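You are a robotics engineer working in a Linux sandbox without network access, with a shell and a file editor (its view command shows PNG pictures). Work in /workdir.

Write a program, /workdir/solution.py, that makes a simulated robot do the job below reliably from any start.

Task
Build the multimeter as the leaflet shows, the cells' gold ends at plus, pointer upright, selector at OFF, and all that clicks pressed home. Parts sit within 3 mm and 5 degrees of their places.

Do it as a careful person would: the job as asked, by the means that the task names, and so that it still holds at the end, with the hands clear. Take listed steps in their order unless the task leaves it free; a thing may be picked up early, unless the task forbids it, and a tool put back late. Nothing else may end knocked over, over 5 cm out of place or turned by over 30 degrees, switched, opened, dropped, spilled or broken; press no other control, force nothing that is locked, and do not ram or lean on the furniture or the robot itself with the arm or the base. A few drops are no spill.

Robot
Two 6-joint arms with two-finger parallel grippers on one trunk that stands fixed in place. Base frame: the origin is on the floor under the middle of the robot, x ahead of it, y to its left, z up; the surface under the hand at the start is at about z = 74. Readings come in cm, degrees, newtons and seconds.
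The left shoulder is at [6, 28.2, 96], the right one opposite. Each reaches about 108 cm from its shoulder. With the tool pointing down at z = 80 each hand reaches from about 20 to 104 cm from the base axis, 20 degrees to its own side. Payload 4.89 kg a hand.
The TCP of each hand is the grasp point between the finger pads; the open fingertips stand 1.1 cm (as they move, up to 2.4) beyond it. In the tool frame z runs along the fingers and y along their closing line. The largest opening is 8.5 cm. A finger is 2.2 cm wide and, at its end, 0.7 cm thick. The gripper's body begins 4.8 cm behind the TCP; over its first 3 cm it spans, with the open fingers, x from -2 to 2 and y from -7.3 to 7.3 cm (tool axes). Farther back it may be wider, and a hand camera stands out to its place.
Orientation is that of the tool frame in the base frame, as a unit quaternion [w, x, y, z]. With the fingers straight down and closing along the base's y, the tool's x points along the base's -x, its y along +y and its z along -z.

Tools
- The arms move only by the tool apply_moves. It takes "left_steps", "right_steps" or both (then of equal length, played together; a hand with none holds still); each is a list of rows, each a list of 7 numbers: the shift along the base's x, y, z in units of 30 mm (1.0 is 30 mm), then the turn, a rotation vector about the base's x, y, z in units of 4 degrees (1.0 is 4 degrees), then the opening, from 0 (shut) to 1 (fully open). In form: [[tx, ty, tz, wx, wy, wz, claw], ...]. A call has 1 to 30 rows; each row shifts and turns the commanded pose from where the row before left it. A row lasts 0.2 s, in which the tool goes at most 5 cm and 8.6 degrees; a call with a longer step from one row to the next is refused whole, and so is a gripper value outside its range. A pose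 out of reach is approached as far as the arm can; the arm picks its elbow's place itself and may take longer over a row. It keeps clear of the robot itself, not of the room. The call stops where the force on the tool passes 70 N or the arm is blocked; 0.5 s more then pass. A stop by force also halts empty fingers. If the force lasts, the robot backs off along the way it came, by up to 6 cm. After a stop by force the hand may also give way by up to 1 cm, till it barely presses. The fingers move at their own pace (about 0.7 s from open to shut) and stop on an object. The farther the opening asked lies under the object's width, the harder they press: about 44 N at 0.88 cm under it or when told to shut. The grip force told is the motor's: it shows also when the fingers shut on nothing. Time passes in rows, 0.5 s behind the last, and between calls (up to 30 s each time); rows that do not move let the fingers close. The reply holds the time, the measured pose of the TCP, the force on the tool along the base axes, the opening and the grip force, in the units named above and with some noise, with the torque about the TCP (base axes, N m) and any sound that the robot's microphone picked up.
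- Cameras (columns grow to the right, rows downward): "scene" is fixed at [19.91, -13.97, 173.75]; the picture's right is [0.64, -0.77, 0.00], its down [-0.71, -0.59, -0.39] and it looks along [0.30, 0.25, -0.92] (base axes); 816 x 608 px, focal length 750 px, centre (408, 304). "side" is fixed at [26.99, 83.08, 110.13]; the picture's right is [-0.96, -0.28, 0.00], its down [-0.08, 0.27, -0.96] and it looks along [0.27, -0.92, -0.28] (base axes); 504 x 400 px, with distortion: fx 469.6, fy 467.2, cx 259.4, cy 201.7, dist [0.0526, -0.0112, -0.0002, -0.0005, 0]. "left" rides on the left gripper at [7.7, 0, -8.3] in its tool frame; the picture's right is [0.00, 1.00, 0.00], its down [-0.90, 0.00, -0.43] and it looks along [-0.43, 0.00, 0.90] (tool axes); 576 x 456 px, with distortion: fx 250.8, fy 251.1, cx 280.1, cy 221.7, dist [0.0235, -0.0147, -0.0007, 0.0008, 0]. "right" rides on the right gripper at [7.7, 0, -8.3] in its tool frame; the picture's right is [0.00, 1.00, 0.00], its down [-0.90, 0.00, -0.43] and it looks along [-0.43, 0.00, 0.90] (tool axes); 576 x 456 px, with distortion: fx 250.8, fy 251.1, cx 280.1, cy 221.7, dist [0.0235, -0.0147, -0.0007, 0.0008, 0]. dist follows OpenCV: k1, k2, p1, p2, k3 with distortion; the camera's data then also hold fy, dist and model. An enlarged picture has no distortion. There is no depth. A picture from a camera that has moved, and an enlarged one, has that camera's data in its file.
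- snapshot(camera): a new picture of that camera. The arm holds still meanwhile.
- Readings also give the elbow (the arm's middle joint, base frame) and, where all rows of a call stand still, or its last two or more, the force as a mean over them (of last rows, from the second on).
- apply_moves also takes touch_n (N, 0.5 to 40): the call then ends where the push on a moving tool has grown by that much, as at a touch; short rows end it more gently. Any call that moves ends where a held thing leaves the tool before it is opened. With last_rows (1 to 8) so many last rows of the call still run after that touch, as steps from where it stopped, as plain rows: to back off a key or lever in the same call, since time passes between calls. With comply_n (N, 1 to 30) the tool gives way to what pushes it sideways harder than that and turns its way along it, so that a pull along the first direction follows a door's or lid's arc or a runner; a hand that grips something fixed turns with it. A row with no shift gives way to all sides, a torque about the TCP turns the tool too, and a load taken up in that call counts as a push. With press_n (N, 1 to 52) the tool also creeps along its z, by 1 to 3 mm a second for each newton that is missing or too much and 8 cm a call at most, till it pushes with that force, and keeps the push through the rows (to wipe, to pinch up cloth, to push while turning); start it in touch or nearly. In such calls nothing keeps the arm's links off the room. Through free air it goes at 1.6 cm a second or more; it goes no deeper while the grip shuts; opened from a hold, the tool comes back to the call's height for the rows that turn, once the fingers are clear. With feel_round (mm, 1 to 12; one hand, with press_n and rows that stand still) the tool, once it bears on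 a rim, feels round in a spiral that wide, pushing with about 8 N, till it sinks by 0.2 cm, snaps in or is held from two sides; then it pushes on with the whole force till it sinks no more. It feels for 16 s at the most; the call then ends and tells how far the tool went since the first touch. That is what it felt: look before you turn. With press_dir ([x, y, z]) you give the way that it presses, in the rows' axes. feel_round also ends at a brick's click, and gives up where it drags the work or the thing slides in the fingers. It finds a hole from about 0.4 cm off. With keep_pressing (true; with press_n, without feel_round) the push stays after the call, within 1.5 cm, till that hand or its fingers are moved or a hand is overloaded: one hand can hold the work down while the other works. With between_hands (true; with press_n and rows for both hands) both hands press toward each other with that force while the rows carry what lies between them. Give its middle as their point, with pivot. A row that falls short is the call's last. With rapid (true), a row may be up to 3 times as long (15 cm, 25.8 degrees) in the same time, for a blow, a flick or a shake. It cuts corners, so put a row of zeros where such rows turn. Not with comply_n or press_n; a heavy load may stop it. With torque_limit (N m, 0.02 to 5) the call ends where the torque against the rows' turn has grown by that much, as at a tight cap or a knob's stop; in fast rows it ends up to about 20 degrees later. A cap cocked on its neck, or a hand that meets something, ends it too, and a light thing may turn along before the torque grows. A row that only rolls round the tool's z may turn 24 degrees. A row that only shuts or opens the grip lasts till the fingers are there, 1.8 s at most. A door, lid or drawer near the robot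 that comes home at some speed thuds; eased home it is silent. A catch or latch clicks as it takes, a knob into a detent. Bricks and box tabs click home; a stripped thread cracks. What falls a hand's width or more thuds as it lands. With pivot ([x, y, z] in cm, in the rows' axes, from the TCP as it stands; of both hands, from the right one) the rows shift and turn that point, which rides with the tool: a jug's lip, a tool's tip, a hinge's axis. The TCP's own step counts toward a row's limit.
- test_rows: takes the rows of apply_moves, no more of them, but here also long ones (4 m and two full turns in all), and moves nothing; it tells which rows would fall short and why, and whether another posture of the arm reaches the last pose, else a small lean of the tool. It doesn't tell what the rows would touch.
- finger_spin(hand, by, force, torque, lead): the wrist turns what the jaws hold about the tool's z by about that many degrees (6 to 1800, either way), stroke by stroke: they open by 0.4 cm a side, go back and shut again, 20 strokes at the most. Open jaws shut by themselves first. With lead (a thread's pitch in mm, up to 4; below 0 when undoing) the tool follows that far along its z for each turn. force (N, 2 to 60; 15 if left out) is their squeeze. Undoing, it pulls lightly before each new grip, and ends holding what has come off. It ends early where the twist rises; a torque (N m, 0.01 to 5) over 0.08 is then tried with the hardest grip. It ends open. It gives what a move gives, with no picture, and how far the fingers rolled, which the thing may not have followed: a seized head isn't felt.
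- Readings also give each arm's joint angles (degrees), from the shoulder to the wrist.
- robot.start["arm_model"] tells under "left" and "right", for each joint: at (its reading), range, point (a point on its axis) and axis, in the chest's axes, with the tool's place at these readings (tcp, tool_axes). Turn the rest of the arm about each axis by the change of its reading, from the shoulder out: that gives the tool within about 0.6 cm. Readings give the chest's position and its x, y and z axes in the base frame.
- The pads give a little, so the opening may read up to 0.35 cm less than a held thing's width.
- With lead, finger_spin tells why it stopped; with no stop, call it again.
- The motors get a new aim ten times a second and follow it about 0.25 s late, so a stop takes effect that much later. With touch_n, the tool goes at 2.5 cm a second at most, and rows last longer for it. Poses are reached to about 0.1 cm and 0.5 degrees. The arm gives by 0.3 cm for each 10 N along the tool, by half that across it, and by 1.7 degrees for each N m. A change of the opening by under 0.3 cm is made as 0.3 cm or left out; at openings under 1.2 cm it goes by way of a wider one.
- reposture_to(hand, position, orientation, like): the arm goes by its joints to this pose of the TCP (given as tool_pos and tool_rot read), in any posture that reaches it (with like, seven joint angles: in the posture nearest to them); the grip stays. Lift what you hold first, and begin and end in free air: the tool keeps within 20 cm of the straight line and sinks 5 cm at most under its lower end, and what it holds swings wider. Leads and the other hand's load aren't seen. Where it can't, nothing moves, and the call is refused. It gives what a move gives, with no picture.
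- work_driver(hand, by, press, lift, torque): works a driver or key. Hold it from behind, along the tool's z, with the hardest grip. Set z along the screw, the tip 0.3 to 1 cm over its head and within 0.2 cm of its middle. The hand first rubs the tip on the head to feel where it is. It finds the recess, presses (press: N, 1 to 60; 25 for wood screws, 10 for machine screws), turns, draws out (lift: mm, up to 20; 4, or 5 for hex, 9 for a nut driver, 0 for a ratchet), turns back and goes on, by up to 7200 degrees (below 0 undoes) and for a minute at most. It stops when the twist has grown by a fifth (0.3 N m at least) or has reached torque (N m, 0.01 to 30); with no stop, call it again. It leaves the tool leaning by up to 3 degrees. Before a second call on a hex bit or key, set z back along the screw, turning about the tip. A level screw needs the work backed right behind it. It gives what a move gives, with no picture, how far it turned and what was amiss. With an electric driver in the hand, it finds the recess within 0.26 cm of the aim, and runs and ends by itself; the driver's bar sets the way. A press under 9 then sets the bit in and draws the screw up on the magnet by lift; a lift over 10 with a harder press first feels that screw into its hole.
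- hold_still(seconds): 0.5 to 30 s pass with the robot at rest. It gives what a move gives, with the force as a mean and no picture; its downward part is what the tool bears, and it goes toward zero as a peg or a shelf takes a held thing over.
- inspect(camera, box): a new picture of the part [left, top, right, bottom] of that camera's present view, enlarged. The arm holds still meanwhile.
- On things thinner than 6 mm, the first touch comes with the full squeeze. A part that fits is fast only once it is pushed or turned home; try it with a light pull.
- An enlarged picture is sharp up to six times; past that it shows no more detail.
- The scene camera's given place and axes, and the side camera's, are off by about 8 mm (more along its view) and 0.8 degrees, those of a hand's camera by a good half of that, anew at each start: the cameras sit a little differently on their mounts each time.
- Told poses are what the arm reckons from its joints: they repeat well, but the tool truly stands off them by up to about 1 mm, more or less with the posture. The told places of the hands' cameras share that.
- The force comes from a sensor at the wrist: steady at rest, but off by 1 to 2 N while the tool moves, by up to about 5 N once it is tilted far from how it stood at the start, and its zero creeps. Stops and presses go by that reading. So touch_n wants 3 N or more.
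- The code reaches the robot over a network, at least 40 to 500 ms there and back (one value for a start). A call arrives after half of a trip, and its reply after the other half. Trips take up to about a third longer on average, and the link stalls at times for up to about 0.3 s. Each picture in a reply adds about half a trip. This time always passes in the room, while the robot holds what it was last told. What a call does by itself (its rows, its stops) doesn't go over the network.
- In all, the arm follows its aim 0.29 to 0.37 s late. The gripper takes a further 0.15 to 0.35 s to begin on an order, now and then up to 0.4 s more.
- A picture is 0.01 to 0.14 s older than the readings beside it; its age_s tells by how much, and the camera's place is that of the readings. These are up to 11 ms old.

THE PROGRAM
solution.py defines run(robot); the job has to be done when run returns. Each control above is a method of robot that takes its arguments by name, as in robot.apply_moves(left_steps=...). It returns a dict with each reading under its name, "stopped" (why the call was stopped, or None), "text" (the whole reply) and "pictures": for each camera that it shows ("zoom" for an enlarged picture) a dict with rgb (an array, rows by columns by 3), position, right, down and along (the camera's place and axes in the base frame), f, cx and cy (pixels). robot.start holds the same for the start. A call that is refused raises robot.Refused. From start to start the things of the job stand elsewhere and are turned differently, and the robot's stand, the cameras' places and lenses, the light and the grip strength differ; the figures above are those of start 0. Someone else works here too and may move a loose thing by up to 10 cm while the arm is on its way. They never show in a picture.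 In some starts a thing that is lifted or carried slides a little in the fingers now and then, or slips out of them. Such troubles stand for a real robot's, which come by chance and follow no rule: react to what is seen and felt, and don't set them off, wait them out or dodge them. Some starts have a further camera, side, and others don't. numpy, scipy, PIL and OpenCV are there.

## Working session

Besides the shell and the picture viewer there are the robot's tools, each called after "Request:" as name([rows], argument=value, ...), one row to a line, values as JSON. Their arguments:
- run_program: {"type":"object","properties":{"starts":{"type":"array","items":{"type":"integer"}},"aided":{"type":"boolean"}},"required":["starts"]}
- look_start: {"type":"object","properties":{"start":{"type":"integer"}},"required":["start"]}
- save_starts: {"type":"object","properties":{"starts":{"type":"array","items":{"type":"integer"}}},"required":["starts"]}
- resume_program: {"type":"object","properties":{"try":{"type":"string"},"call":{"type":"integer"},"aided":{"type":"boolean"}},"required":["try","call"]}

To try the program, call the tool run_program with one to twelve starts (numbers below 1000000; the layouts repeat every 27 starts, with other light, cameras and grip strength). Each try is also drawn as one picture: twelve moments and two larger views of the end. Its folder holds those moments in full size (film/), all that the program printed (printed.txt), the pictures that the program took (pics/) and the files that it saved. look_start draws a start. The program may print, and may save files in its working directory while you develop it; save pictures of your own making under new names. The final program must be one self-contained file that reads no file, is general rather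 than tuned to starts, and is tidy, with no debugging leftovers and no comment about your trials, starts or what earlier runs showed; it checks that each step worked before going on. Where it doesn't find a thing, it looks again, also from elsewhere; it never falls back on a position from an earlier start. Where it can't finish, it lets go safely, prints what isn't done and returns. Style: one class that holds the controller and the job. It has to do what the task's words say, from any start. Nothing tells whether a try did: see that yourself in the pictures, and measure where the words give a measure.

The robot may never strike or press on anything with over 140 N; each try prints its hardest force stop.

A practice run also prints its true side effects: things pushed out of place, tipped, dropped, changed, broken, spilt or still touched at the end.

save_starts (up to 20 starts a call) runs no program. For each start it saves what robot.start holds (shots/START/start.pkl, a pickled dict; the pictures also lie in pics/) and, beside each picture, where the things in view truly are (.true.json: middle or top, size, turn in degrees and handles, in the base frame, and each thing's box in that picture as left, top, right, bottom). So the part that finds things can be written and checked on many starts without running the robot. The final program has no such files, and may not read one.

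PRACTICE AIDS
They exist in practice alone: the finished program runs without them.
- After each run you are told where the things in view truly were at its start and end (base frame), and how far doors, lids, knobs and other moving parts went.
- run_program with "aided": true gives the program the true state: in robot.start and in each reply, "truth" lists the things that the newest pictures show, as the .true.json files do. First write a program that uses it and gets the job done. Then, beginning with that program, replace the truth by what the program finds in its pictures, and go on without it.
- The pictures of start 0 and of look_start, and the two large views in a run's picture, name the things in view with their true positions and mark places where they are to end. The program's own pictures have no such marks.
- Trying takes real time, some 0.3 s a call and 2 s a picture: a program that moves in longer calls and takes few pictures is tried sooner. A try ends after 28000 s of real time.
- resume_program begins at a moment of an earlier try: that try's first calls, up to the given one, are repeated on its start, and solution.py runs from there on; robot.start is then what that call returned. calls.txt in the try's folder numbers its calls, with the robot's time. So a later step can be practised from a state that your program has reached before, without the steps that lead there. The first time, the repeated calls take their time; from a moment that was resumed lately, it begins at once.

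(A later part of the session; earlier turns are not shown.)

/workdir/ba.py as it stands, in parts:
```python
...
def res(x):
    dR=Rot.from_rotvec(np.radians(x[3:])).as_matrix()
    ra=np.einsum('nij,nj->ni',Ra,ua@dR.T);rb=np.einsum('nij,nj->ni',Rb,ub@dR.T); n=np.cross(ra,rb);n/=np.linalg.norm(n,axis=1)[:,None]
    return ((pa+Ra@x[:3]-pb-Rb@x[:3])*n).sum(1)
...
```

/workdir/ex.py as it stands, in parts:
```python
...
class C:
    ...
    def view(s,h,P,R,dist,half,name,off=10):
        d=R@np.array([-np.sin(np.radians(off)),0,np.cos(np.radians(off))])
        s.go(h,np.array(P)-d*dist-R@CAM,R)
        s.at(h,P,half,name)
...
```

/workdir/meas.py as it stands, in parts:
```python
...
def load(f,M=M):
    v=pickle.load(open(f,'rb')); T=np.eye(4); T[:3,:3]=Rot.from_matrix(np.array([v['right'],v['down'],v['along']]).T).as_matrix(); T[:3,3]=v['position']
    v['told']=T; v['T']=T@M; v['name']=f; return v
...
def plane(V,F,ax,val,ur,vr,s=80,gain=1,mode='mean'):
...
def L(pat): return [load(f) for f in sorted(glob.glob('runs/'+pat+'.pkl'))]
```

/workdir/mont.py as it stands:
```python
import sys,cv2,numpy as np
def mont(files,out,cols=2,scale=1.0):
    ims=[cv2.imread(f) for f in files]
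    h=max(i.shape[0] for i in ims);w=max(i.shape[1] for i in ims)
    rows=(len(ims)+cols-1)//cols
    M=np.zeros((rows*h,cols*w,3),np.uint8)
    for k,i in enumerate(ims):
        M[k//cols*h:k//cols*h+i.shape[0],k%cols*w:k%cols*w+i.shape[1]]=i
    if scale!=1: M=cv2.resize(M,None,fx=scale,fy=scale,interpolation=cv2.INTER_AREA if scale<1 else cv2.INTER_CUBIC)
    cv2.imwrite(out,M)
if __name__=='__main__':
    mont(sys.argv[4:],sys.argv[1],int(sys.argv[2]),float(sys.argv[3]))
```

View /workdir/v/a.png

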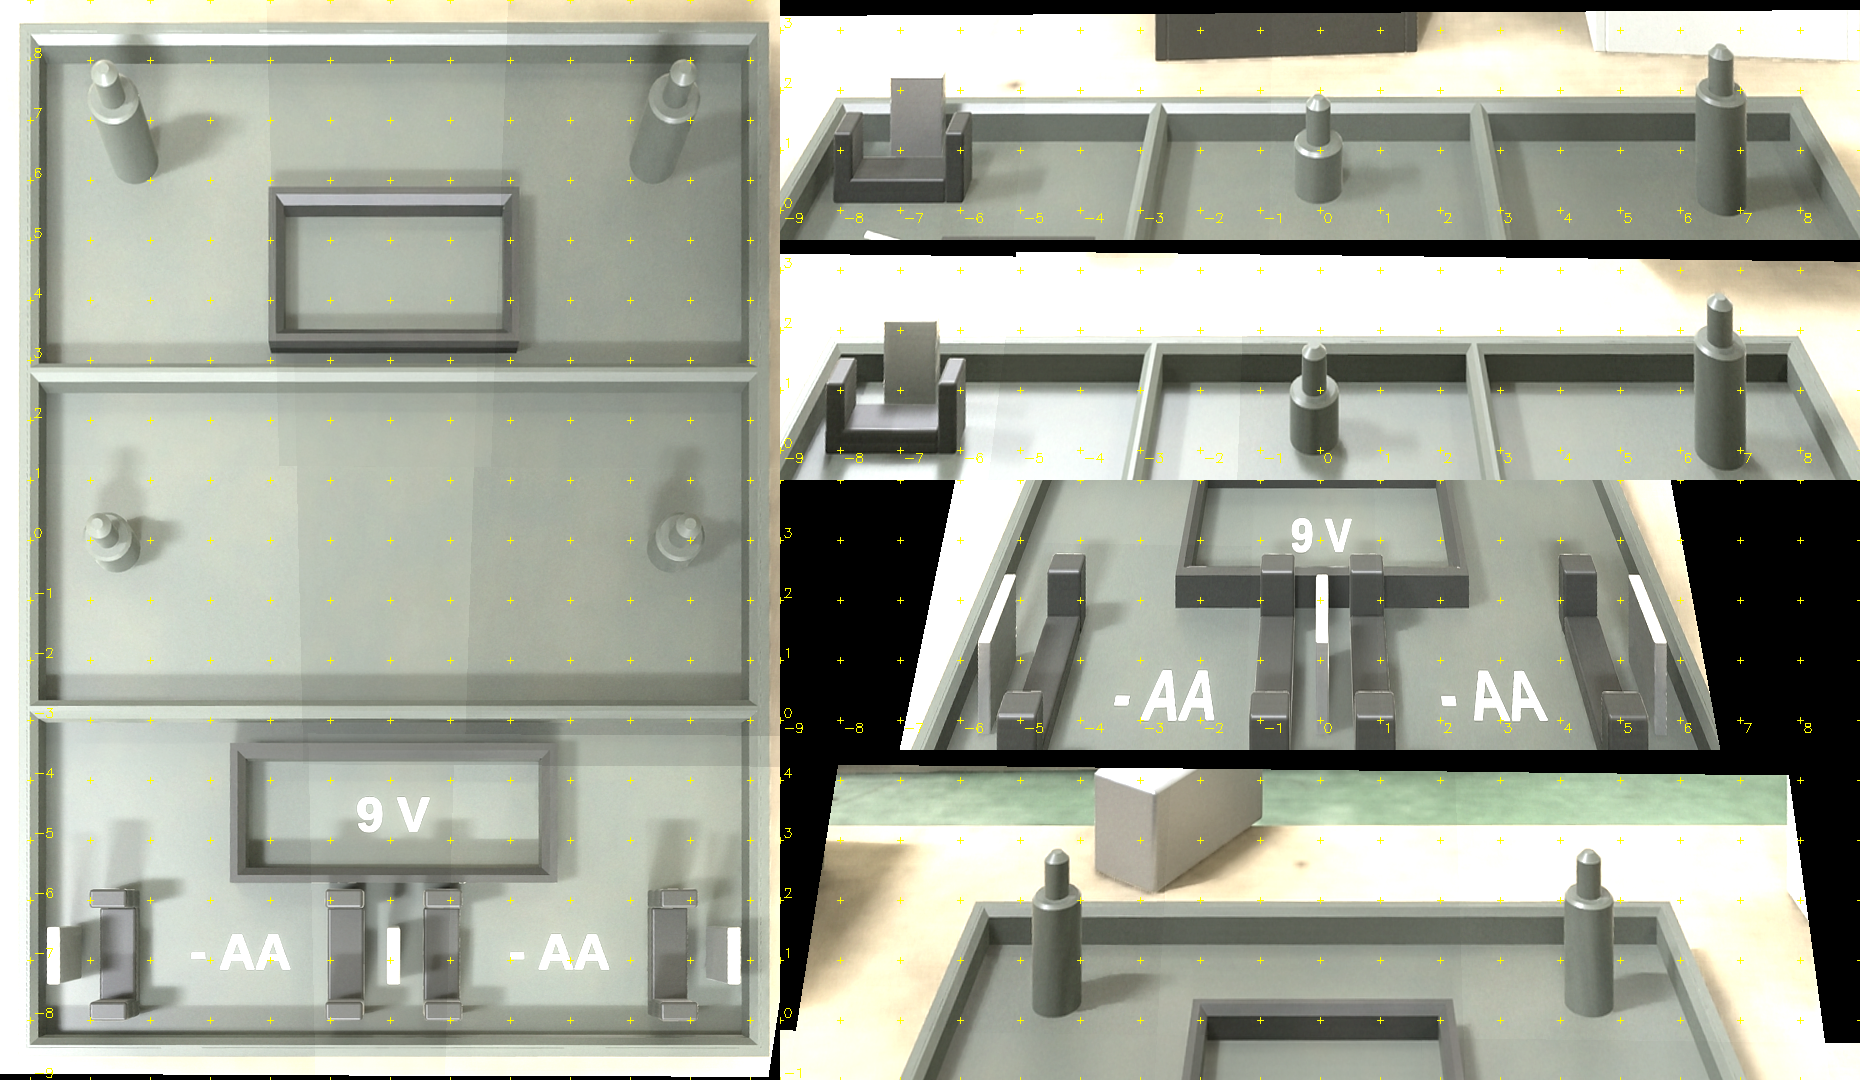

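```bash
mkdir -p /workdir/src && cd /workdir && cat > src/a_geo.py <<'E'
"""Builds the multimeter kit with two arms. Lengths are in cm, angles in degrees."""
import itertools
from types import SimpleNamespace as Record

import cv2
import numpy as np
from scipy.spatial.transform import Rotation

X, Y, Z = np.eye(3)


# ---------------------------------------------------------------- rigid motions

def turn(axis, angle):
    return Rotation.from_rotvec(np.radians(angle) * np.asarray(axis, float)).as_matrix()


def frame(place=(0, 0, 0), axes=np.eye(3)):
    pose = np.eye(4)
    pose[:3, :3], pose[:3, 3] = axes, place
    return pose


def inverse(pose):
    return frame(-pose[:3, :3].T @ pose[:3, 3], pose[:3, :3].T)


def carry(pose, points):
    return np.asarray(points, float) @ pose[:3, :3].T + pose[:3, 3]


def shifted(pose, shift):
    return frame(pose[:3, 3] + shift, pose[:3, :3])


def unit(vectors):
    return vectors / (np.linalg.norm(vectors, axis=-1, keepdims=True) + 1e-12)


def rotation_vector(axes):
    return np.degrees(Rotation.from_matrix(axes).as_rotvec())


def angle_between(a, b):
    return np.degrees(np.arccos(np.clip(np.sum(unit(a) * unit(b), -1), -1, 1)))


def swing(a, b):
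    """The shortest turn that takes direction a to direction b."""
    axis = np.cross(a, b)
    if np.linalg.norm(axis) < 1e-6:
        axis = np.cross(a, X if abs(a[0]) < 0.7 else Y)
    return turn(unit(axis), angle_between(a, b))


# ---------------------------------------------------------------- shapes

def box(tone, x, y, z, bevel=0.0, flat=False):
    """A block over three ranges; a number stands for a range about zero. Flat ones are print."""
    ranges = np.array([(-r / 2, r / 2) if np.isscalar(r) else sorted(r) for r in (x, y, z)], float)
    return Record(tone=tone, round=False, centre=ranges.mean(1), half=np.ptp(ranges, axis=1) / 2,
                  axes=np.eye(3), bevel=bevel, flat=flat)


def rod(tone, diameter, span, at=(0, 0), bevel=0.0, flat=False, along=Z):
    """A cylinder that spans a range along z (placed at x, y) or along x (placed at y, z)."""
    axes = np.eye(3) if along[2] else np.array([Y, Z, X]).T
    half = np.array([diameter / 2, diameter / 2, abs(span[1] - span[0]) / 2])
    return Record(tone=tone, round=True, centre=axes @ [*at, np.mean(span)], half=half,
                  axes=axes, bevel=bevel, flat=flat)


def walls(tone, length, width, thick, z, at=(0, 0), bevel=0.0):
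    x, y = at
    return [wall for s in (-1, 1) for wall in (
        box(tone, (x - length / 2, x + length / 2), (y + s * width / 2, y + s * (width / 2 - thick)), z, bevel),
        box(tone, (x + s * length / 2, x + s * (length / 2 - thick)), (y - width / 2, y + width / 2), z, bevel))]


def stack(solids):
    return Record(**{key: np.array([getattr(s, key) for s in solids]) for key in vars(solids[0])})


def placed(solids, pose):
    return Record(**{**vars(solids), 'centre': carry(pose, solids.centre), 'axes': pose[:3, :3] @ solids.axes})


def joined(groups):
    return Record(**{key: np.concatenate([getattr(g, key) for g in groups]) for key in vars(groups[0])})


def chosen(group, which):
    return Record(**{key: value[which] for key, value in vars(group).items()})


def gaps(solids, points):
    """Signed distances, solids by points."""
    local = np.abs((points[None] - solids.centre[:, None]) @ solids.axes)
    over = local - solids.half[:, None]
    curved = solids.round
    over[curved, :, 0] = np.hypot(local[curved, :, 0], local[curved, :, 1]) - solids.half[curved, :1]
    over[curved, :, 1] = -9
    return np.linalg.norm(np.maximum(over, 0), axis=2) + np.minimum(over.max(2), 0)


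def depths(solids, eye, rays):
    """How many ray lengths from the eye each solid begins (solids by rays), inf for a miss."""
    start = ((eye - solids.centre)[:, None] @ solids.axes).astype('f4')
    way = rays.astype('f4')[None] @ solids.axes.astype('f4')
    way[np.abs(way) < 1e-7] = 1e-7
    middle, reach = -start / way, solids.half[:, None].astype('f4') / np.abs(way)
    curved = solids.round
    if curved.any():
        s, w = start[curved, :, :2], way[curved, :, :2]
        square = np.sum(w * w, 2)
        miss = (s[..., 0] * w[..., 1] - s[..., 1] * w[..., 0]) ** 2 / square
        room = (solids.half[curved, :1] ** 2 - miss) / square
        middle[curved, :, :2] = (-np.sum(s * w, 2) / square)[..., None]
        reach[curved, :, :2] = np.where(room > 0, np.sqrt(np.abs(room)), -1)[..., None]
    near, far = (middle - reach).max(2), (middle + reach).min(2)
    return np.where((near < far) & (near > 0), near, np.inf)


def spaced(half, step):
    count = max(1, int(round(2 * half / step)))
    return ((np.arange(count) + 0.5) / count * 2 - 1) * half


def edges_of(solid, step):
    """Edge samples: point on the core under the bevel, tangent, the two faces' normals, bevel, and
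    whether it is a cylinder's flank, whose outline depends on the eye."""
    rows, half, bevel = [], solid.half, solid.bevel
    if solid.round:
        for a in np.radians(spaced(180, min(20, np.degrees(step / half[0])))):
            out = np.array([np.cos(a), np.sin(a), 0])
            rows += [(out * (half[0] - bevel) + s * Z * (half[2] - bevel), np.cross(Z, out), out, s * Z, bevel, 0)
                     for s in (-1, 1)]
        if not solid.flat:
            rows += [(z * Z, s * Z, X, -X, half[0], 1) for z in spaced(half[2] - bevel, step) for s in (-1, 1)]
    else:
        for (t, a, b), sa, sb in itertools.product(((X, Y, Z), (Y, Z, X), (Z, X, Y)), (-1, 1), (-1, 1)):
            corner = (sa * a + sb * b) * (half - bevel)
            if half @ t > 0.06:
                rows += [(corner + u * t, t, sa * a, sb * b, bevel, 0) for u in spaced(half @ t - bevel, step)]
    core, tangent, one, two, radius, flank = (np.array(column) for column in zip(*rows))
    axes = solid.axes.T
    return Record(core=core @ axes + solid.centre, tangent=tangent @ axes, one=one @ axes, two=two @ axes,
                  radius=radius, flank=flank > 0, tone=np.full(len(rows), solid.tone))


def skin_of(solid, step):
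    """Points all over a solid's surface."""
    lines = [np.linspace(-h, h, int(np.ceil(2 * h / step)) + 1) for h in solid.half]
    points = np.stack(np.meshgrid(*lines), -1).reshape(-1, 3)
    points = points[(np.abs(points) > solid.half - 1e-6).any(1)]
    if solid.round:
        points[:, :2] = unit(points[:, :2]) * np.abs(points[:, :2]).max(1, keepdims=True)
    return points @ solid.axes.T + solid.centre


def shape(solids, step=0.12):
    """A thing's model: its solids, the edges that show on it and points on its surface."""
    group, shown = stack(solids), []
    for number, solid in enumerate(solids):
        edge = edges_of(solid, step)
        if solid.flat:
            thin = solid.axes[:, np.argmin(solid.half)]
            outward = thin * np.sign(thin @ solid.centre)
            edge = chosen(edge, np.maximum(edge.one @ outward, edge.two @ outward) > 0.9)
            edge.one = edge.two = np.tile(outward, (len(edge.core), 1))
        elif len(solids) > 1:
            others = chosen(group, (np.arange(len(solids)) != number) & ~group.flat)
            sharp = edge.core + edge.radius[:, None] * (edge.one + edge.two)
            alike = (others.tone == solid.tone)[:, None]
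            above, beside, under = (gaps(others, sharp + 0.02 * way) < 0 for way in
                                    (edge.one + edge.two, edge.one - edge.two, edge.two - edge.one))
            edge = chosen(edge, edge.flank | ~(above | (beside | under) & alike).any(0))
        shown.append(edge)
    skin = np.concatenate([skin_of(s, 2 * step) for s in solids if not s.flat])
    middle = (skin.min(0) + skin.max(0)) / 2
    return Record(solids=group, edges=joined(shown), skin=skin, middle=middle,
                  radius=np.linalg.norm(skin - middle, axis=1).max())
E
cat > src/c_fit.py <<'E'


# ---------------------------------------------------------------- fitting models to pictures

def pixels(view, points):
    local = (points - view.pose[:3, 3]) @ view.pose[:3, :3]
    return local[..., :2] / np.maximum(local[..., 2:], 1e-3) * view.focal + view.centre


def rays_through(view, spots):
    local = (np.asarray(spots, float) - view.centre) / view.focal
    return np.concatenate([local, np.ones_like(local[..., :1])], -1) @ view.pose[:3, :3].T


def within(view, spots, margin=2):
    return ((spots > margin) & (spots < np.array(view.image.shape[1::-1]) - 1 - margin)).all(-1)


def sample(image, spots):
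    flat = spots.reshape(len(spots), -1, 2).astype('f4')
    values = cv2.remap(image, flat, None, cv2.INTER_LINEAR, borderMode=cv2.BORDER_REPLICATE)
    return values.reshape(spots.shape[:-1] + image.shape[2:])


def outline(model, pose, view, screens):
    """The model's edges as this view sees them: points, the directions across and along them, and
    their tones. Screens are other solids that may hide them."""
    edge, eye = model.edges, carry(inverse(pose), view.pose[:3, 3])
    sight = unit(eye - edge.core)
    first, second = np.sum(edge.one * sight, 1), np.sum(edge.two * sight, 1)
    across = unit(np.cross(edge.tangent, sight))
    across[(np.sum(across * (edge.one + edge.two), 1) < 0) & ~edge.flank] *= -1
    rim = (first * second < 0) | edge.flank
    points = edge.core + edge.radius[:, None] * np.where(rim[:, None], across, unit(edge.one + edge.two))
    keep = ((np.maximum(first, second) > 0.05) | edge.flank) & (np.abs(np.sum(edge.tangent * sight, 1)) < 0.97)
    seen = Record(points=carry(pose, points), across=across @ pose[:3, :3].T, along=edge.tangent @ pose[:3, :3].T,
                  rim=rim, tone=edge.tone)
    seen = chosen(seen, keep & within(view, pixels(view, seen.points), 4))
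    eye = view.pose[:3, 3]
    own = placed(chosen(model.solids, ~model.solids.flat), pose)
    rays = seen.points + 0.04 * seen.across * seen.rim[:, None] - eye
    clear = depths(own, eye, rays).min(0) > 1 - 0.12 / np.linalg.norm(rays, axis=1)
    if screens is not None and len(screens.half):
        for side in (-0.06, 0.06):
            rays = seen.points + side * seen.across - eye
            clear &= depths(screens, eye, rays).min(0) > 1 - 0.25 / np.linalg.norm(rays, axis=1)
    return chosen(seen, clear)


def edge_offsets(view, seen, window):
    """How far across each model edge the picture's edge lies, and how distinct that is (0 to 1)."""
    pixel = np.median((seen.points - view.pose[:3, 3]) @ view.pose[:3, 2]) / view.focal
    window = max(window, 2.5 * pixel)
    step = max(0.8 * pixel, window / 14)
    offsets = np.arange(-np.ceil(window / step) - 2, np.ceil(window / step) + 3) * step
    points = (seen.points[:, None, None] + offsets[:, None, None] * seen.across[:, None, None]
              + np.array([-2, 0, 2])[:, None] * pixel * seen.along[:, None, None])
    colours = sample(view.image, pixels(view, points)).mean(2)
    contrast = np.linalg.norm(colours[:, 2:] - colours[:, :-2], axis=2)
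    left, middle, right = contrast[:, :-2], contrast[:, 1:-1], contrast[:, 2:]
    offsets = offsets[2:-2]
    strength = middle / (colours[:, 2:-2].mean(2) + 25)
    merit = np.sqrt(strength) * np.exp(-(offsets / window) ** 2) * ((middle >= left) & (middle > right))
    best = np.arange(len(merit)), merit.argmax(1)
    between = 0.5 * (right - left)[best] / np.maximum((2 * middle - left - right)[best], 1e-6)
    distinct = np.clip((strength[best] - 0.035) / 0.15, 0, 1) * (merit[best] > 0)
    return offsets[best[1]] + np.clip(between, -0.5, 0.5) * step, distinct, pixel


def nudged(pose, change, about):
    """The pose after a small shift and a small turn (radians) about a point, in the base's axes."""
    spin = Rotation.from_rotvec(change[3:]).as_matrix()
    return frame(about + spin @ (pose[:3, 3] - about) + change[:3], spin @ pose[:3, :3])


def robust_solve(rows, offsets, weights, scale, stiffness, pull):
    """Least squares that plays down outliers, with springs that pull the unknowns toward given values."""
    change = np.zeros(rows.shape[1])
    for spread in (3 * scale, 2 * scale, scale, scale):
        trust = weights / (1 + ((offsets - rows @ change) / spread) ** 2) ** 2 / (3 * scale) ** 2
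        change = np.linalg.solve(rows.T @ (rows * trust[:, None]) + stiffness,
                                 rows.T @ (offsets * trust) + stiffness @ pull)
    return change
E
cat > dims.py <<'E'
import sys; sys.path.insert(0,'.')
exec(open('src/a_geo.py').read()); exec(open('src/c_fit.py').read())
import meas
def views(pat):
    V=[]
    for v in meas.L(pat):
        V.append(Record(pose=v['T'],focal=v['f'],centre=np.array([v['cx'],v['cy']]),image=cv2.GaussianBlur(v['rgb'].astype('f4'),(0,0),.8),rgb=v['rgb'],key=tuple(np.round(v['position'],0)),name=v['name']))
    return V
def draw(v,seen,off=None,d=None,gain=1.):
    im=np.clip(v.rgb[...,::-1]*gain,0,255).astype('u1').copy()
    for k,p in enumerate(pixels(v,seen.points)): cv2.circle(im,(int(p[0]*8),int(p[1]*8)),8,(0,0,255) if off is None or abs(off[k])>.025 or d[k]<.1 else (0,255,0),-1,cv2.LINE_AA,3)
    return im
def pfit(build,par,pose,V,step=.15,wins=(.2,.15,.1,.07,.05,.04,.04,.03,.03),fixed=(),camfree=True,out=None,gain=1.,screens=None,show=None):
    names=[n for n in par if n not in fixed]; keys=sorted({v.key for v in V}); par=dict(par)
    for it,w in enumerate(wins):
        sol=build(Record(**par)); m=shape(sol,step); rows=[];offs=[];wts=[];ims=[]
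        G=stack(sol); dG=[stack(build(Record(**{**par,n:par[n]+1e-3}))) for n in names]
        for v in V:
            s=outline(m,pose,v,screens)
            if len(s.points)<3: continue
            o,d,px=edge_offsets(v,s,w); ims.append(draw(v,s,o,d,gain))
            J=np.zeros((len(o),6+len(names)+6*len(keys))); J[:,:3]=s.across; J[:,3:6]=np.cross(s.points-pose[:3,3],s.across)
            q=carry(inverse(pose),s.points); g=np.abs(gaps(G,q)); 
            loc=(q[None]-G.centre[:,None])@G.axes; ov=np.abs(loc)-G.half[:,None]; ov[G.round,:,0]=np.hypot(loc[G.round,:,0],loc[G.round,:,1])-G.half[G.round,:1]; ov[G.round,:,1]=-9
            sec=np.sort(ov,2)[...,1]; own=(g+.02*np.where(G.round[:,None],np.minimum(np.abs(sec),.2),np.abs(sec))+(G.tone[:,None]!=s.tone[None])).argmin(0); l=loc[own,np.arange(len(q))]/G.half[own]
            if it>=1:
              for k,H in enumerate(dG):
                q2=H.centre[own]+np.einsum('nij,nj->ni',H.axes[own],l*H.half[own]); J[:,6+k]=np.sum(((q2-q)/1e-3)@pose[:3,:3].T*s.across,1)
            k=6+len(names)+6*keys.index(v.key); J[:,k:k+3]=-s.across; J[:,k+3:k+6]=-np.cross(s.points-pose[:3,3],s.across)
            rows.append(J);offs.append(o);wts.append(d)
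        rows=np.vstack(rows);offs=np.concatenate(offs);wts=np.concatenate(wts)
        st=np.diag(np.r_[np.ones(6)*.1,np.ones(len(names))*30,np.tile(np.r_[[1/.01**2]*3,[1/.0005**2]*3],len(keys))*(1 if camfree else 1e4)])
        x=robust_solve(rows,offs,wts,max(w/3,.012),st,np.zeros(len(st)))
        pose=nudged(pose,x[:6],pose[:3,3])
        for k,n in enumerate(names): par[n]+=x[6+k]
        for v in V:
            k=6+len(names)+6*keys.index(v.key); v.pose=nudged(v.pose,x[k:k+6],pose[:3,3])
    print('pose',pose[:3,3],rotation_vector(pose[:3,:3]),'inl',np.average(np.abs(offs)<.02,weights=wts).round(2),'med',np.median(np.abs(offs[wts>.3])).round(4))
    print({n:round(float(par[n]),3) for n in par})
    if out:
        if show: ims=[ims[i] for i in show]
        ims=[cv2.resize(i,(576,454)) for i in ims]; ims+=[ims[0]*0]*(-len(ims)%3); cv2.imwrite(out,np.vstack([np.hstack(ims[i:i+3]) for i in range(0,len(ims),3)]))
    return par,pose
E
cat > d1.py <<'E'
from dims import *
def case(p):
    s=walls(0,p.L,p.W,p.t,(0,p.h))
    s+=walls(1,p.bl,p.bw,.1,(.1,p.bh),(0,p.by))+walls(1,p.ml,p.mw,.1,(.1,p.mh),(0,p.my))
    s+=[box(2,(-p.ct/2,p.ct/2),(p.cy-p.cw/2,p.cy+p.cw/2),(.1,p.ch))]
    for k in(-1,1):
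        s+=[box(2,(k*p.cx-p.ct/2,k*p.cx+p.ct/2),(p.cy-p.cw/2,p.cy+p.cw/2),(.1,p.ch))]
        s+=[rod(0,p.pd,(.1,p.p1),(k*p.px,p.py),.04),rod(0,p.qd,(.1,p.p2),(k*p.px,p.py),.12)]
        s+=[rod(0,p.pd,(.1,p.r1),(k*p.rx,p.ry),.04),rod(0,p.qd,(.1,p.r2),(k*p.rx,p.ry),.12)]
        for x in (p.k1,p.k2):
            s+=[box(1,(k*x-p.kw/2,k*x+p.kw/2),(p.ky-p.ki/2,p.ky+p.ki/2),(.1,p.kb),.04)]
            for j in(-1,1): s+=[box(1,(k*x-p.kw/2,k*x+p.kw/2),(p.ky+j*p.ki/2,p.ky+j*p.ko/2),(.1,p.kh),.04)]
    s+=[box(0,p.L-.4,p.W-.4,(0,p.fl))]
    return s
par=dict(L=12.4,W=17.1,t=.3,h=.85,bl=5.4,bw=2.3,bh=.9,by=-4.55,ml=4.1,mw=2.6,mh=.9,my=4.55,ct=.2,cy=-6.9,cw=.9,ch=1.8,cx=5.45,pd=.8,qd=.4,p1=1.,p2=1.8,px=4.7,py=0,r1=2.1,r2=2.85,rx=4.4,ry=6.7,k1=.8,k2=4.65,kw=.55,ky=-6.9,ki=1.5,ko=2.1,kb=.55,kh=1.4,fl=.3)
pfit(case,par,frame((49.15,-1.0,74.95),turn(Z,-90)),views('013_start4/case?_*'),out='v/a.png',gain=1.5,show=(0,3,6,13,15,22))
E
python3 d1.py
```

```text
pose [49.083 -1.051 75.187] [ -0.062  -0.056 -90.013] inl 0.78 med 0.0087
{'L': 12.48, 'W': 17.126, 't': 0.348, 'h': 0.69, 'bl': 5.378, 'bw': 2.291, 'bh': 0.751, 'by': -4.556, 'ml': 4.138, 'mw': 2.55, 'mh': 0.73, 'my': 4.559, 'ct': 0.195, 'cy': -6.86, 'cw': 0.883, 'ch': 1.721, 'cx': 5.372, 'pd': 0.802, 'qd': 0.404, 'p1': 0.992, 'p2': 1.629, 'px': 4.68, 'py': -0.033, 'r1': 1.936, 'r2': 2.59, 'rx': 4.399, 'ry': 6.622, 'k1': 0.781, 'k2': 4.583, 'kw': 0.592, 'ky': -6.861, 'ki': 1.518, 'ko': 2.109, 'kb': 0.274, 'kh': 1.396, 'fl': 0.3}
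```

View /workdir/v/a.png

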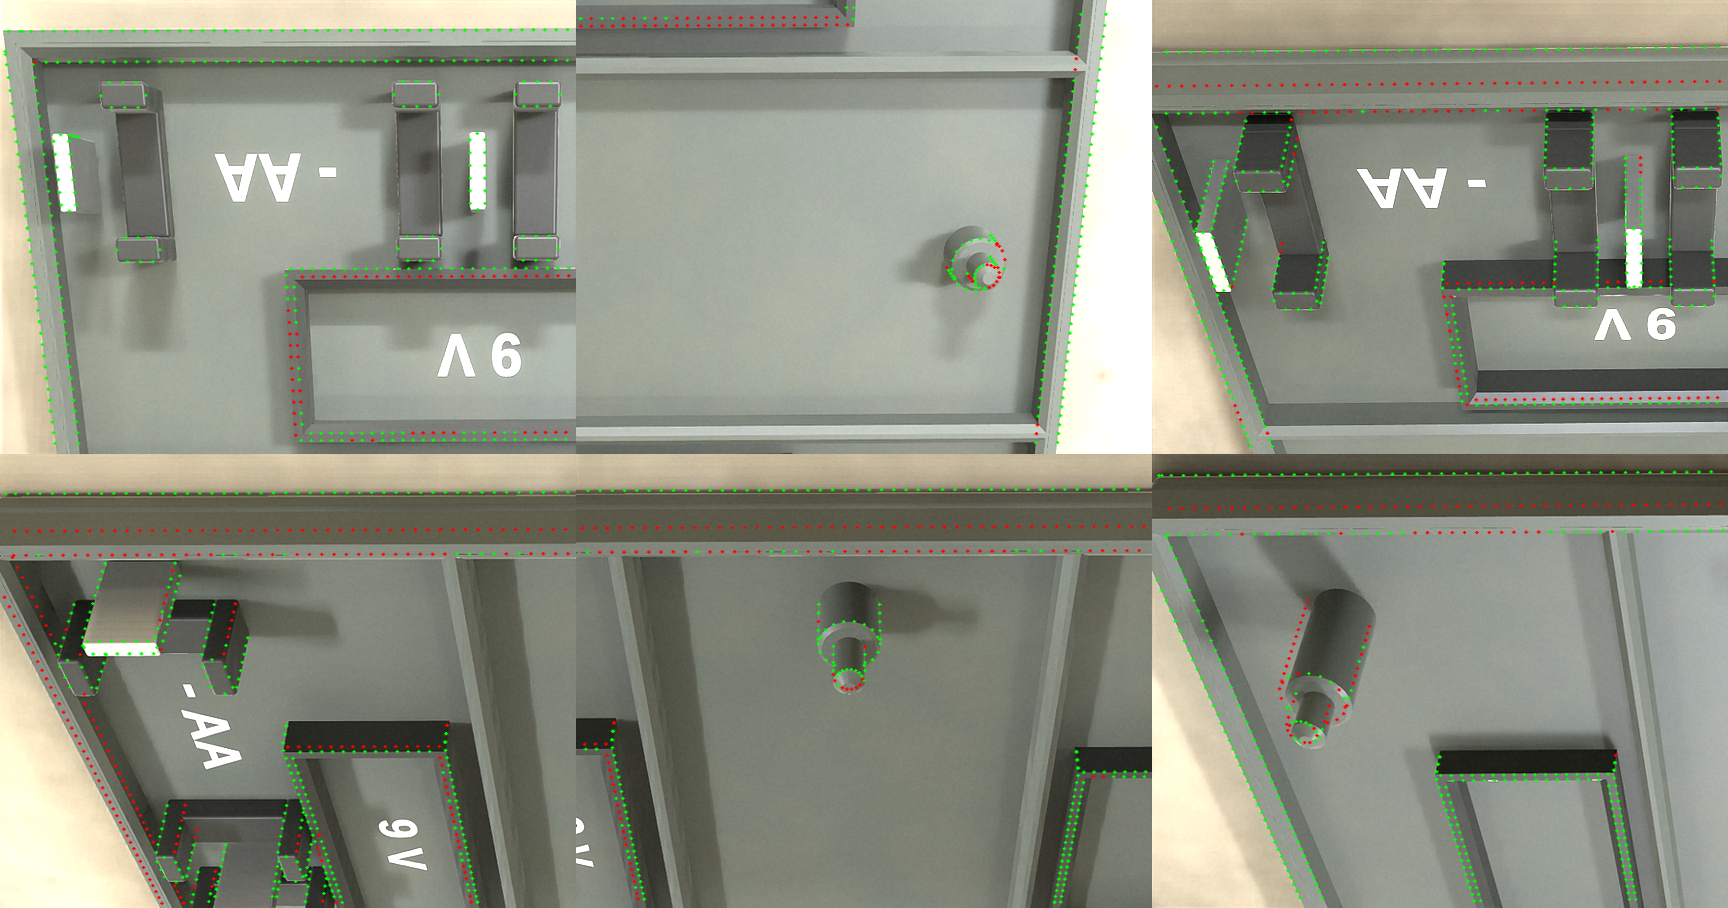

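```bash
cd /workdir && cat > d1.py <<'E'
from dims import *
def case(p):
    s=walls(0,p.L,p.W,p.t,(0,p.h))+walls(0,p.L-.1,p.W-.1,p.t2,(0.05,p.h2))
    for L,W,H,y,t,H2 in ((p.bl,p.bw,p.bh,p.by,p.bt,p.bh2),(p.ml,p.mw,p.mh,p.my,p.mt,p.mh2)):
        s+=walls(1,L,W,.1,(.1,H),(0,y))+walls(1,L-.1,W-.1,t,(.1,H2),(0,y))
    s+=[box(2,(-p.ct/2,p.ct/2),(p.cy-p.cw/2,p.cy+p.cw/2),(.1,p.ch))]
    for k in(-1,1):
        s+=[box(0,p.L-.3,(k*p.dy-p.dt/2,k*p.dy+p.dt/2),(.1,p.h2))]
        s+=[box(2,(k*p.cx-p.ct/2,k*p.cx+p.ct/2),(p.cy-p.cw/2,p.cy+p.cw/2),(.1,p.ch))]
        s+=[rod(0,p.pd,(.1,p.p1),(k*p.px,p.py),.02),rod(0,p.qd,(.1,p.p2),(k*p.px,p.py),.14)]
        s+=[rod(0,p.pd,(.1,p.r1),(k*p.rx,p.ry),.02),rod(0,p.qd,(.1,p.r2),(k*p.rx,p.ry),.14)]
        for x in (p.k1,p.k2):
            s+=[box(1,(k*x-p.kw/2,k*x+p.kw/2),(p.ky-p.ki/2,p.ky+p.ki/2),(.1,p.kb),.04)]
            for j in(-1,1): s+=[box(1,(k*x-p.kw/2,k*x+p.kw/2),(p.ky+j*p.ki/2,p.ky+j*p.ko/2),(.1,p.kh),.04)]
    s+=[box(0,p.L-.4,p.W-.4,(0.05,p.fl))]
    return s
par=dict(L=12.4,W=17.1,t=.15,t2=.25,h=1,h2=.85,dy=2.8,dt=.25,bl=5.4,bw=2.3,bh=1,by=-4.55,bt=.22,bh2=.82,mt=.22,mh2=.82,ml=4.1,mw=2.55,mh=1,my=4.55,ct=.2,cy=-6.86,cw=.9,ch=1.95,cx=5.37,pd=.8,qd=.4,p1=1.2,p2=2.0,px=4.7,py=0,r1=2.2,r2=2.9,rx=4.4,ry=6.62,k1=.8,k2=4.6,kw=.6,ky=-6.86,ki=1.5,ko=2.1,kb=.6,kh=1.6,fl=.3)
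pfit(case,par,frame((49.083,-1.05,74.95),turn(Z,-90)),views('013_start4/case?_*'),wins=(.08,.07,.06,.05,.04,.04,.03,.03),out='v/a.png',gain=1.5,show=(0,3,6,13,15,22))
E
python3 d1.py
```

```text
pose [49.035 -1.061 75.072] [ -0.076  -0.004 -90.02 ] inl 0.89 med 0.0032
{'L': 12.358, 'W': 17.04, 't': 0.193, 't2': 0.254, 'h': 0.968, 'h2': 0.859, 'dy': 2.744, 'dt': 0.215, 'bl': 5.384, 'bw': 2.28, 'bh': 0.965, 'by': -4.498, 'bt': 0.24, 'bh2': 0.644, 'mt': 0.192, 'mh2': 0.75, 'ml': 4.146, 'mw': 2.55, 'mh': 0.87, 'my': 4.583, 'ct': 0.193, 'cy': -6.826, 'cw': 0.884, 'ch': 1.85, 'cx': 5.37, 'pd': 0.799, 'qd': 0.398, 'p1': 1.119, 'p2': 1.857, 'px': 4.683, 'py': -0.002, 'r1': 2.113, 'r2': 2.759, 'rx': 4.384, 'ry': 6.576, 'k1': 0.795, 'k2': 4.582, 'kw': 0.608, 'ky': -6.83, 'ki': 1.537, 'ko': 2.095, 'kb': 0.591, 'kh': 1.526, 'fl': 0.3}
```

View /workdir/v/a.png

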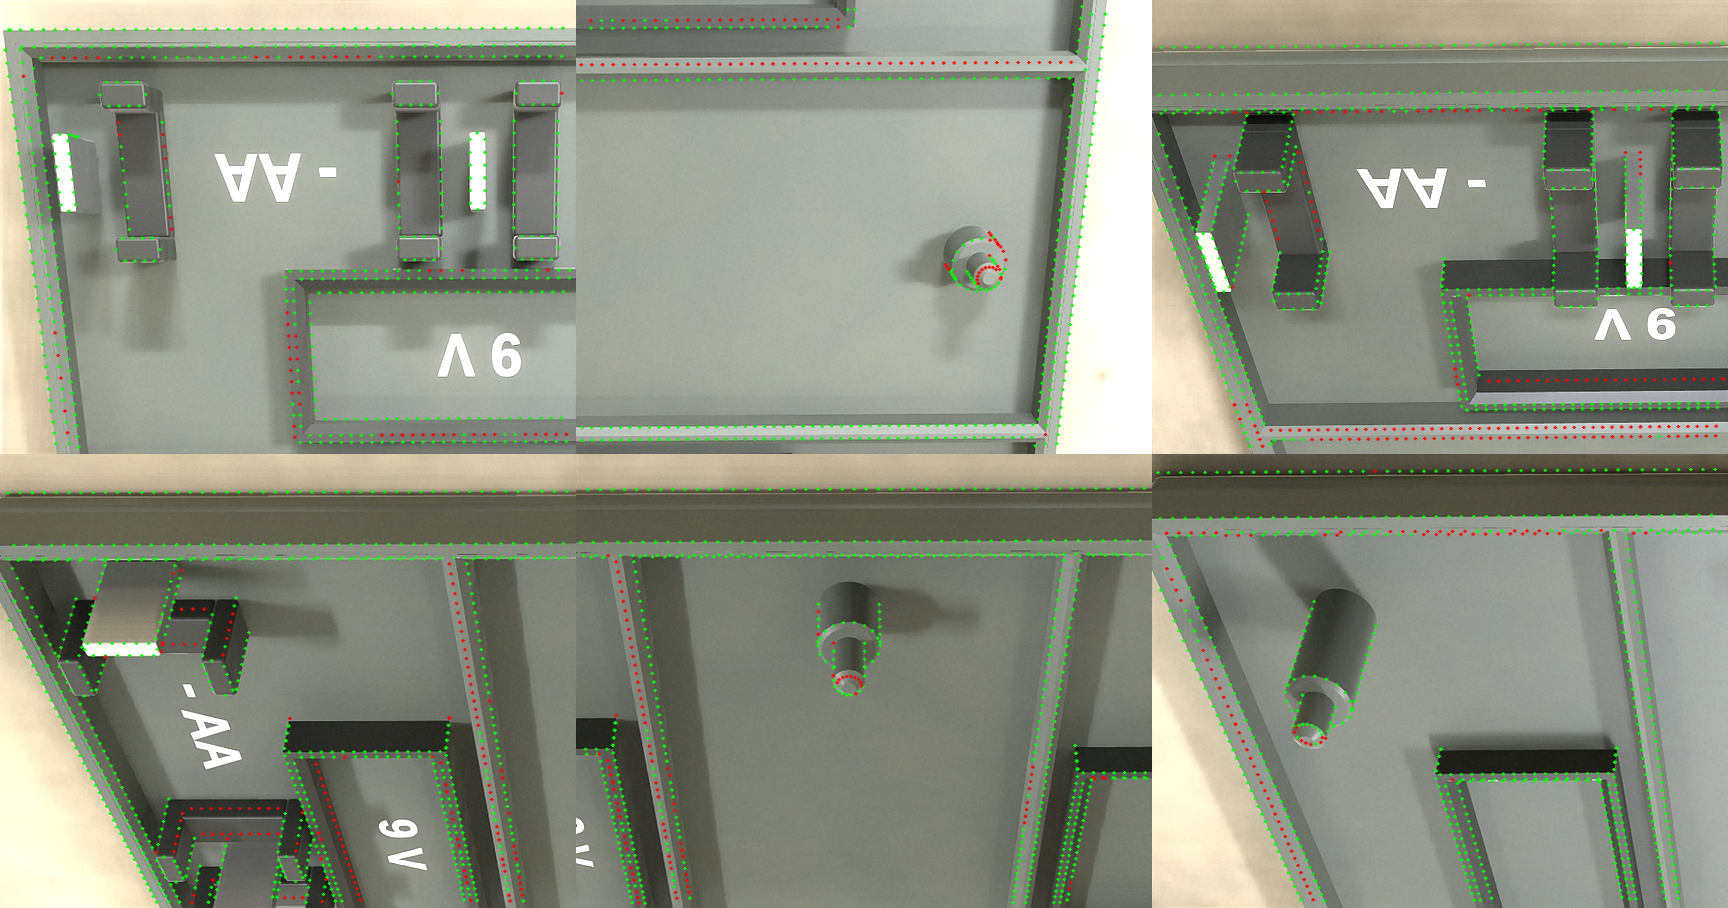

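```bash
cd /workdir && python3 -c "
from meas import *
F=frame(44.35,24.45,76.3,-90)
a=plane(L('013_start4/board0_*'),F,2,0.2,(-5.5,5.5),(-2.5,2.5),80,1.)
b=plane(L('013_start4/board1_*'),F,1,0,(-5.5,5.5),(-1.5,3.5),80,1.)
F=frame(51.75,24.45,76.3,-90)
c=plane(L('013_start4/scale0_*'),F,2,0.2,(-5.5,5.5),(-2.5,2.5),80,1.)
F=frame(48.05,-16.05,75,-93)
d=plane(L('013_start4/panel0_*'),F,2,3.2,(-6.1,6.1),(-2.8,2.8),72,1.5)
F=frame(58.55,14.95,75,-95)
e=plane(L('013_start4/cover0_*'),F,2,4.3,(-6.1,6.1),(-2.8,2.8),72,1.5)
F=frame(57.5,-16,75,-90)
f=plane(L('013_start4/win0_*'),F,2,3.2,(-7.3,7.3),(-3.3,3.3),60,1.)
r=lambda i:cv2.resize(i,(880,400))
cv2.imwrite('v/a.png',np.vstack([np.hstack([r(a),r(b)]),np.hstack([r(c),r(d)]),np.hstack([r(e),r(f)])]))
"
```

```text
(no output)
```

View /workdir/v/a.png

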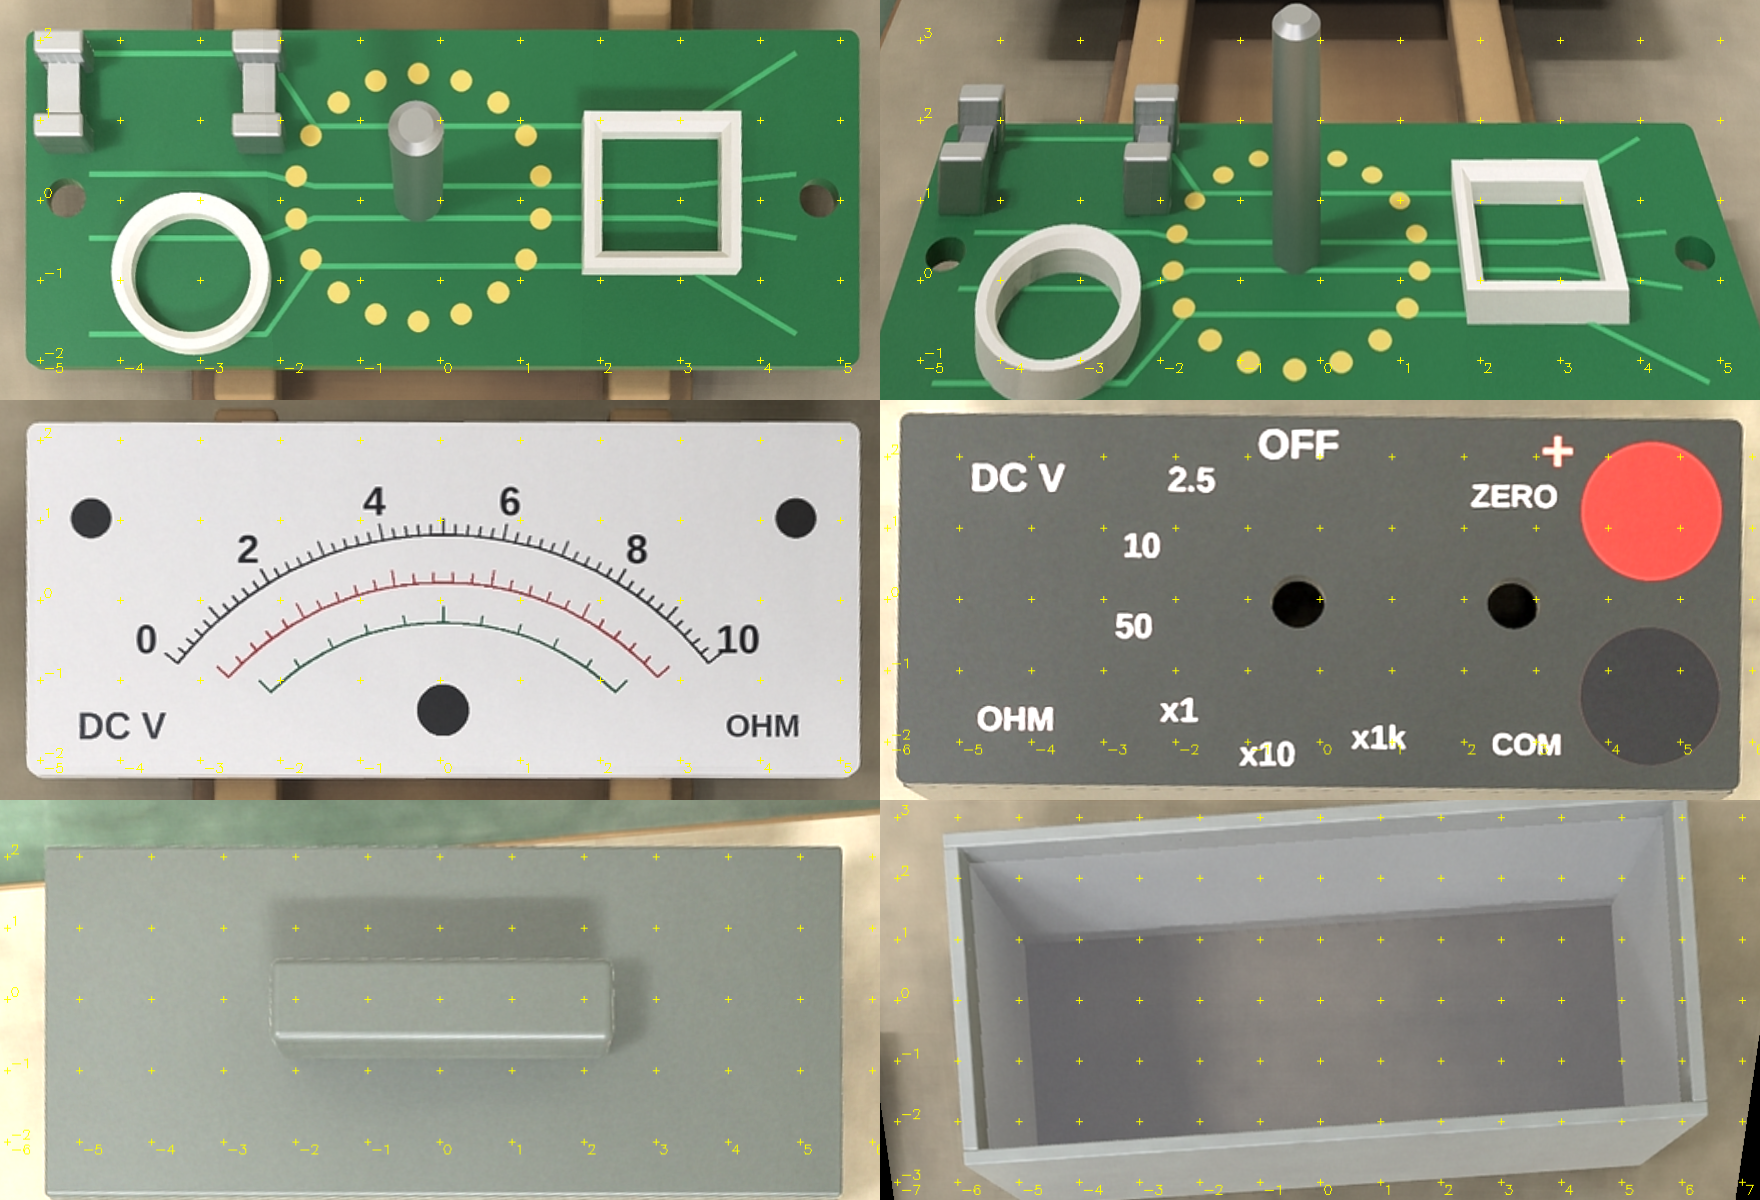

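```bash
cd /workdir && cat > d2.py <<'E'
from dims import *
def R(c,w): return (c-w/2,c+w/2)
def board(p):
    s=[box(0,p.L,p.W,(p.z0,.2),.02),rod(1,p.sd,(.1,p.sh),(p.sx,0),.15),rod(2,p.rd,(.1,p.rh),(p.rx,p.ry)),rod(0,p.ri,(p.rh-.01,p.rh),(p.rx,p.ry),flat=True)]
    s+=walls(2,p.fl,p.fl,p.ft,(.1,p.fh),(p.fx,0))
    s+=[rod(3,p.pd,(.195,.205),(p.sx+p.pr*np.sin(a),p.pr*np.cos(a)),flat=True) for a in np.radians(np.arange(18)*20)]
    for k in(-1,1):
        s+=[rod(4,p.hd,(.195,.205),(k*p.hx,0),flat=True)]
        x=p.cx+k*p.cd
        s+=[box(1,R(x,p.cw2),R(p.cy,p.ci),(.1,p.cb),.03)]
        for j in(-1,1): s+=[box(1,R(x,p.cw),(p.cy+j*p.ci/2,p.cy+j*p.co/2),(.1,p.ch),.04)]
    return s
pfit(board,dict(L=10.4,W=4.2,z0=0,sd=.6,sh=3.3,sx=-.3,rd=1.95,rh=.7,rx=-3.1,ry=-1.05,ri=1.5,fl=1.95,ft=.22,fh=.6,fx=2.7,pd=.26,pr=1.55,hd=.46,hx=4.7,cx=-3.5,cd=1.2,cw2=.4,cy=1.2,ci=.7,cb=.7,cw=.55,co=1.3,ch=1.4),frame((44.33,24.45,76.3),turn(Z,-90)),views('013_start4/board?_*'),step=.1,wins=(.15,.1,.08,.06,.05,.04,.04,.03,.03),out='v/a1.png',show=(0,3,5))
def scale(p):
    return [box(0,p.L,p.W,(p.z0,.2),.02),rod(1,p.d0,(.195,.205),(0,p.y0),flat=True)]+[rod(1,p.d1,(.195,.205),(k*p.x1,p.y1),flat=True) for k in (-1,1)]
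pfit(scale,dict(L=10.4,W=4.4,z0=0,d0=.64,y0=-1.4,d1=.5,x1=4.4,y1=1.),frame((51.75,24.45,76.3),turn(Z,-90)),views('013_start4/scale?_*'),step=.1,wins=(.15,.1,.08,.06,.05,.04,.04,.03,.03))
def panel(p):
    z=(p.H-.005,p.H+.005)
    return [box(0,p.L,p.W,(0,p.H),.03),rod(1,p.d0,z,(p.x0,0),flat=True),rod(1,p.d1,z,(p.x1,0),flat=True)]+[rod(2,p.jd,z,(p.jx,k*p.jy),flat=True) for k in (-1,1)]
pfit(panel,dict(L=11.7,W=5.2,H=3.2,d0=.7,d1=.7,x0=-.3,x1=2.7,jd=1.95,jx=4.6,jy=1.3),frame((48.08,-16.05,75),turn(Z,-93)),views('013_start4/panel?_*'),wins=(.15,.1,.08,.06,.05,.04,.04,.03,.03),out='v/a2.png',show=(0,2,3),gain=1.4)
def cover(p): return [box(0,p.L,p.W,(0,p.H),.03),box(0,p.l,p.w,(1,p.h),.08)]
pfit(cover,dict(L=11.7,W=5.2,H=3.2,l=4.6,w=1.2,h=4.3),frame((58.55,14.95,75),turn(Z,-95)),views('013_start4/cover?_*'),wins=(.3,.2,.15,.1,.08,.06,.05,.04,.04,.03,.03),out='v/a3.png',show=(0,2,3),gain=1.4)
def win(p): return walls(0,p.L,p.W,p.t,(0,p.H),bevel=.02)
pfit(win,dict(L=11.7,W=5.2,H=3.9,t=.2),frame((57.7,-16.05,75),turn(Z,-86.3)),views('013_start4/win?_*'),wins=(.4,.3,.2,.15,.1,.08,.06,.05,.04,.04,.03,.03),out='v/a4.png',show=(0,2,3),gain=1.)
E
python3 d2.py; python3 mont.py v/a.png 1 0.85 v/a[1-4].png
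```

```text
pose [44.353 24.421 76.42 ] [ -0.063  -0.038 -90.014] inl 0.92 med 0.0025
{'L': 10.377, 'W': 4.194, 'z0': -0.12, 'sd': 0.602, 'sh': 3.171, 'sx': -0.3, 'rd': 1.923, 'rh': 0.587, 'rx': -3.09, 'ry': -0.998, 'ri': 1.42, 'fl': 1.923, 'ft': 0.243, 'fh': 0.589, 'fx': 2.689, 'pd': 0.262, 'pr': 1.544, 'hd': 0.477, 'hx': 4.686, 'cx': -3.438, 'cd': 1.194, 'cw2': 0.413, 'cy': 1.195, 'ci': 0.697, 'cb': 0.588, 'cw': 0.555, 'co': 1.32, 'ch': 1.376}
pose [51.749 24.424 76.379] [ -0.07   -0.025 -90.023] inl 0.94 med 0.0019
{'L': 10.376, 'W': 4.397, 'z0': -0.062, 'd0': 0.639, 'y0': -1.394, 'd1': 0.492, 'x1': 4.382, 'y1': 0.995}
pose [ 48.023 -16.062  75.069] [ -0.063  -0.006 -93.514] inl 0.97 med 0.003
{'L': 11.667, 'W': 5.203, 'H': 3.183, 'd0': 0.729, 'd1': 0.709, 'x0': -0.298, 'x1': 2.684, 'jd': 1.919, 'jx': 4.575, 'jy': 1.294}
pose [58.552 14.94  75.061] [ -0.01    0.032 -95.032] inl 0.82 med 0.0053
{'L': 11.662, 'W': 5.175, 'H': 3.158, 'l': 4.698, 'w': 1.207, 'h': 4.28}
pose [ 57.535 -16.062  75.05 ] [ -0.073  -0.087 -86.213] inl 0.97 med 0.0029
{'L': 11.682, 'W': 5.2, 'H': 4.358, 't': 0.242}
```

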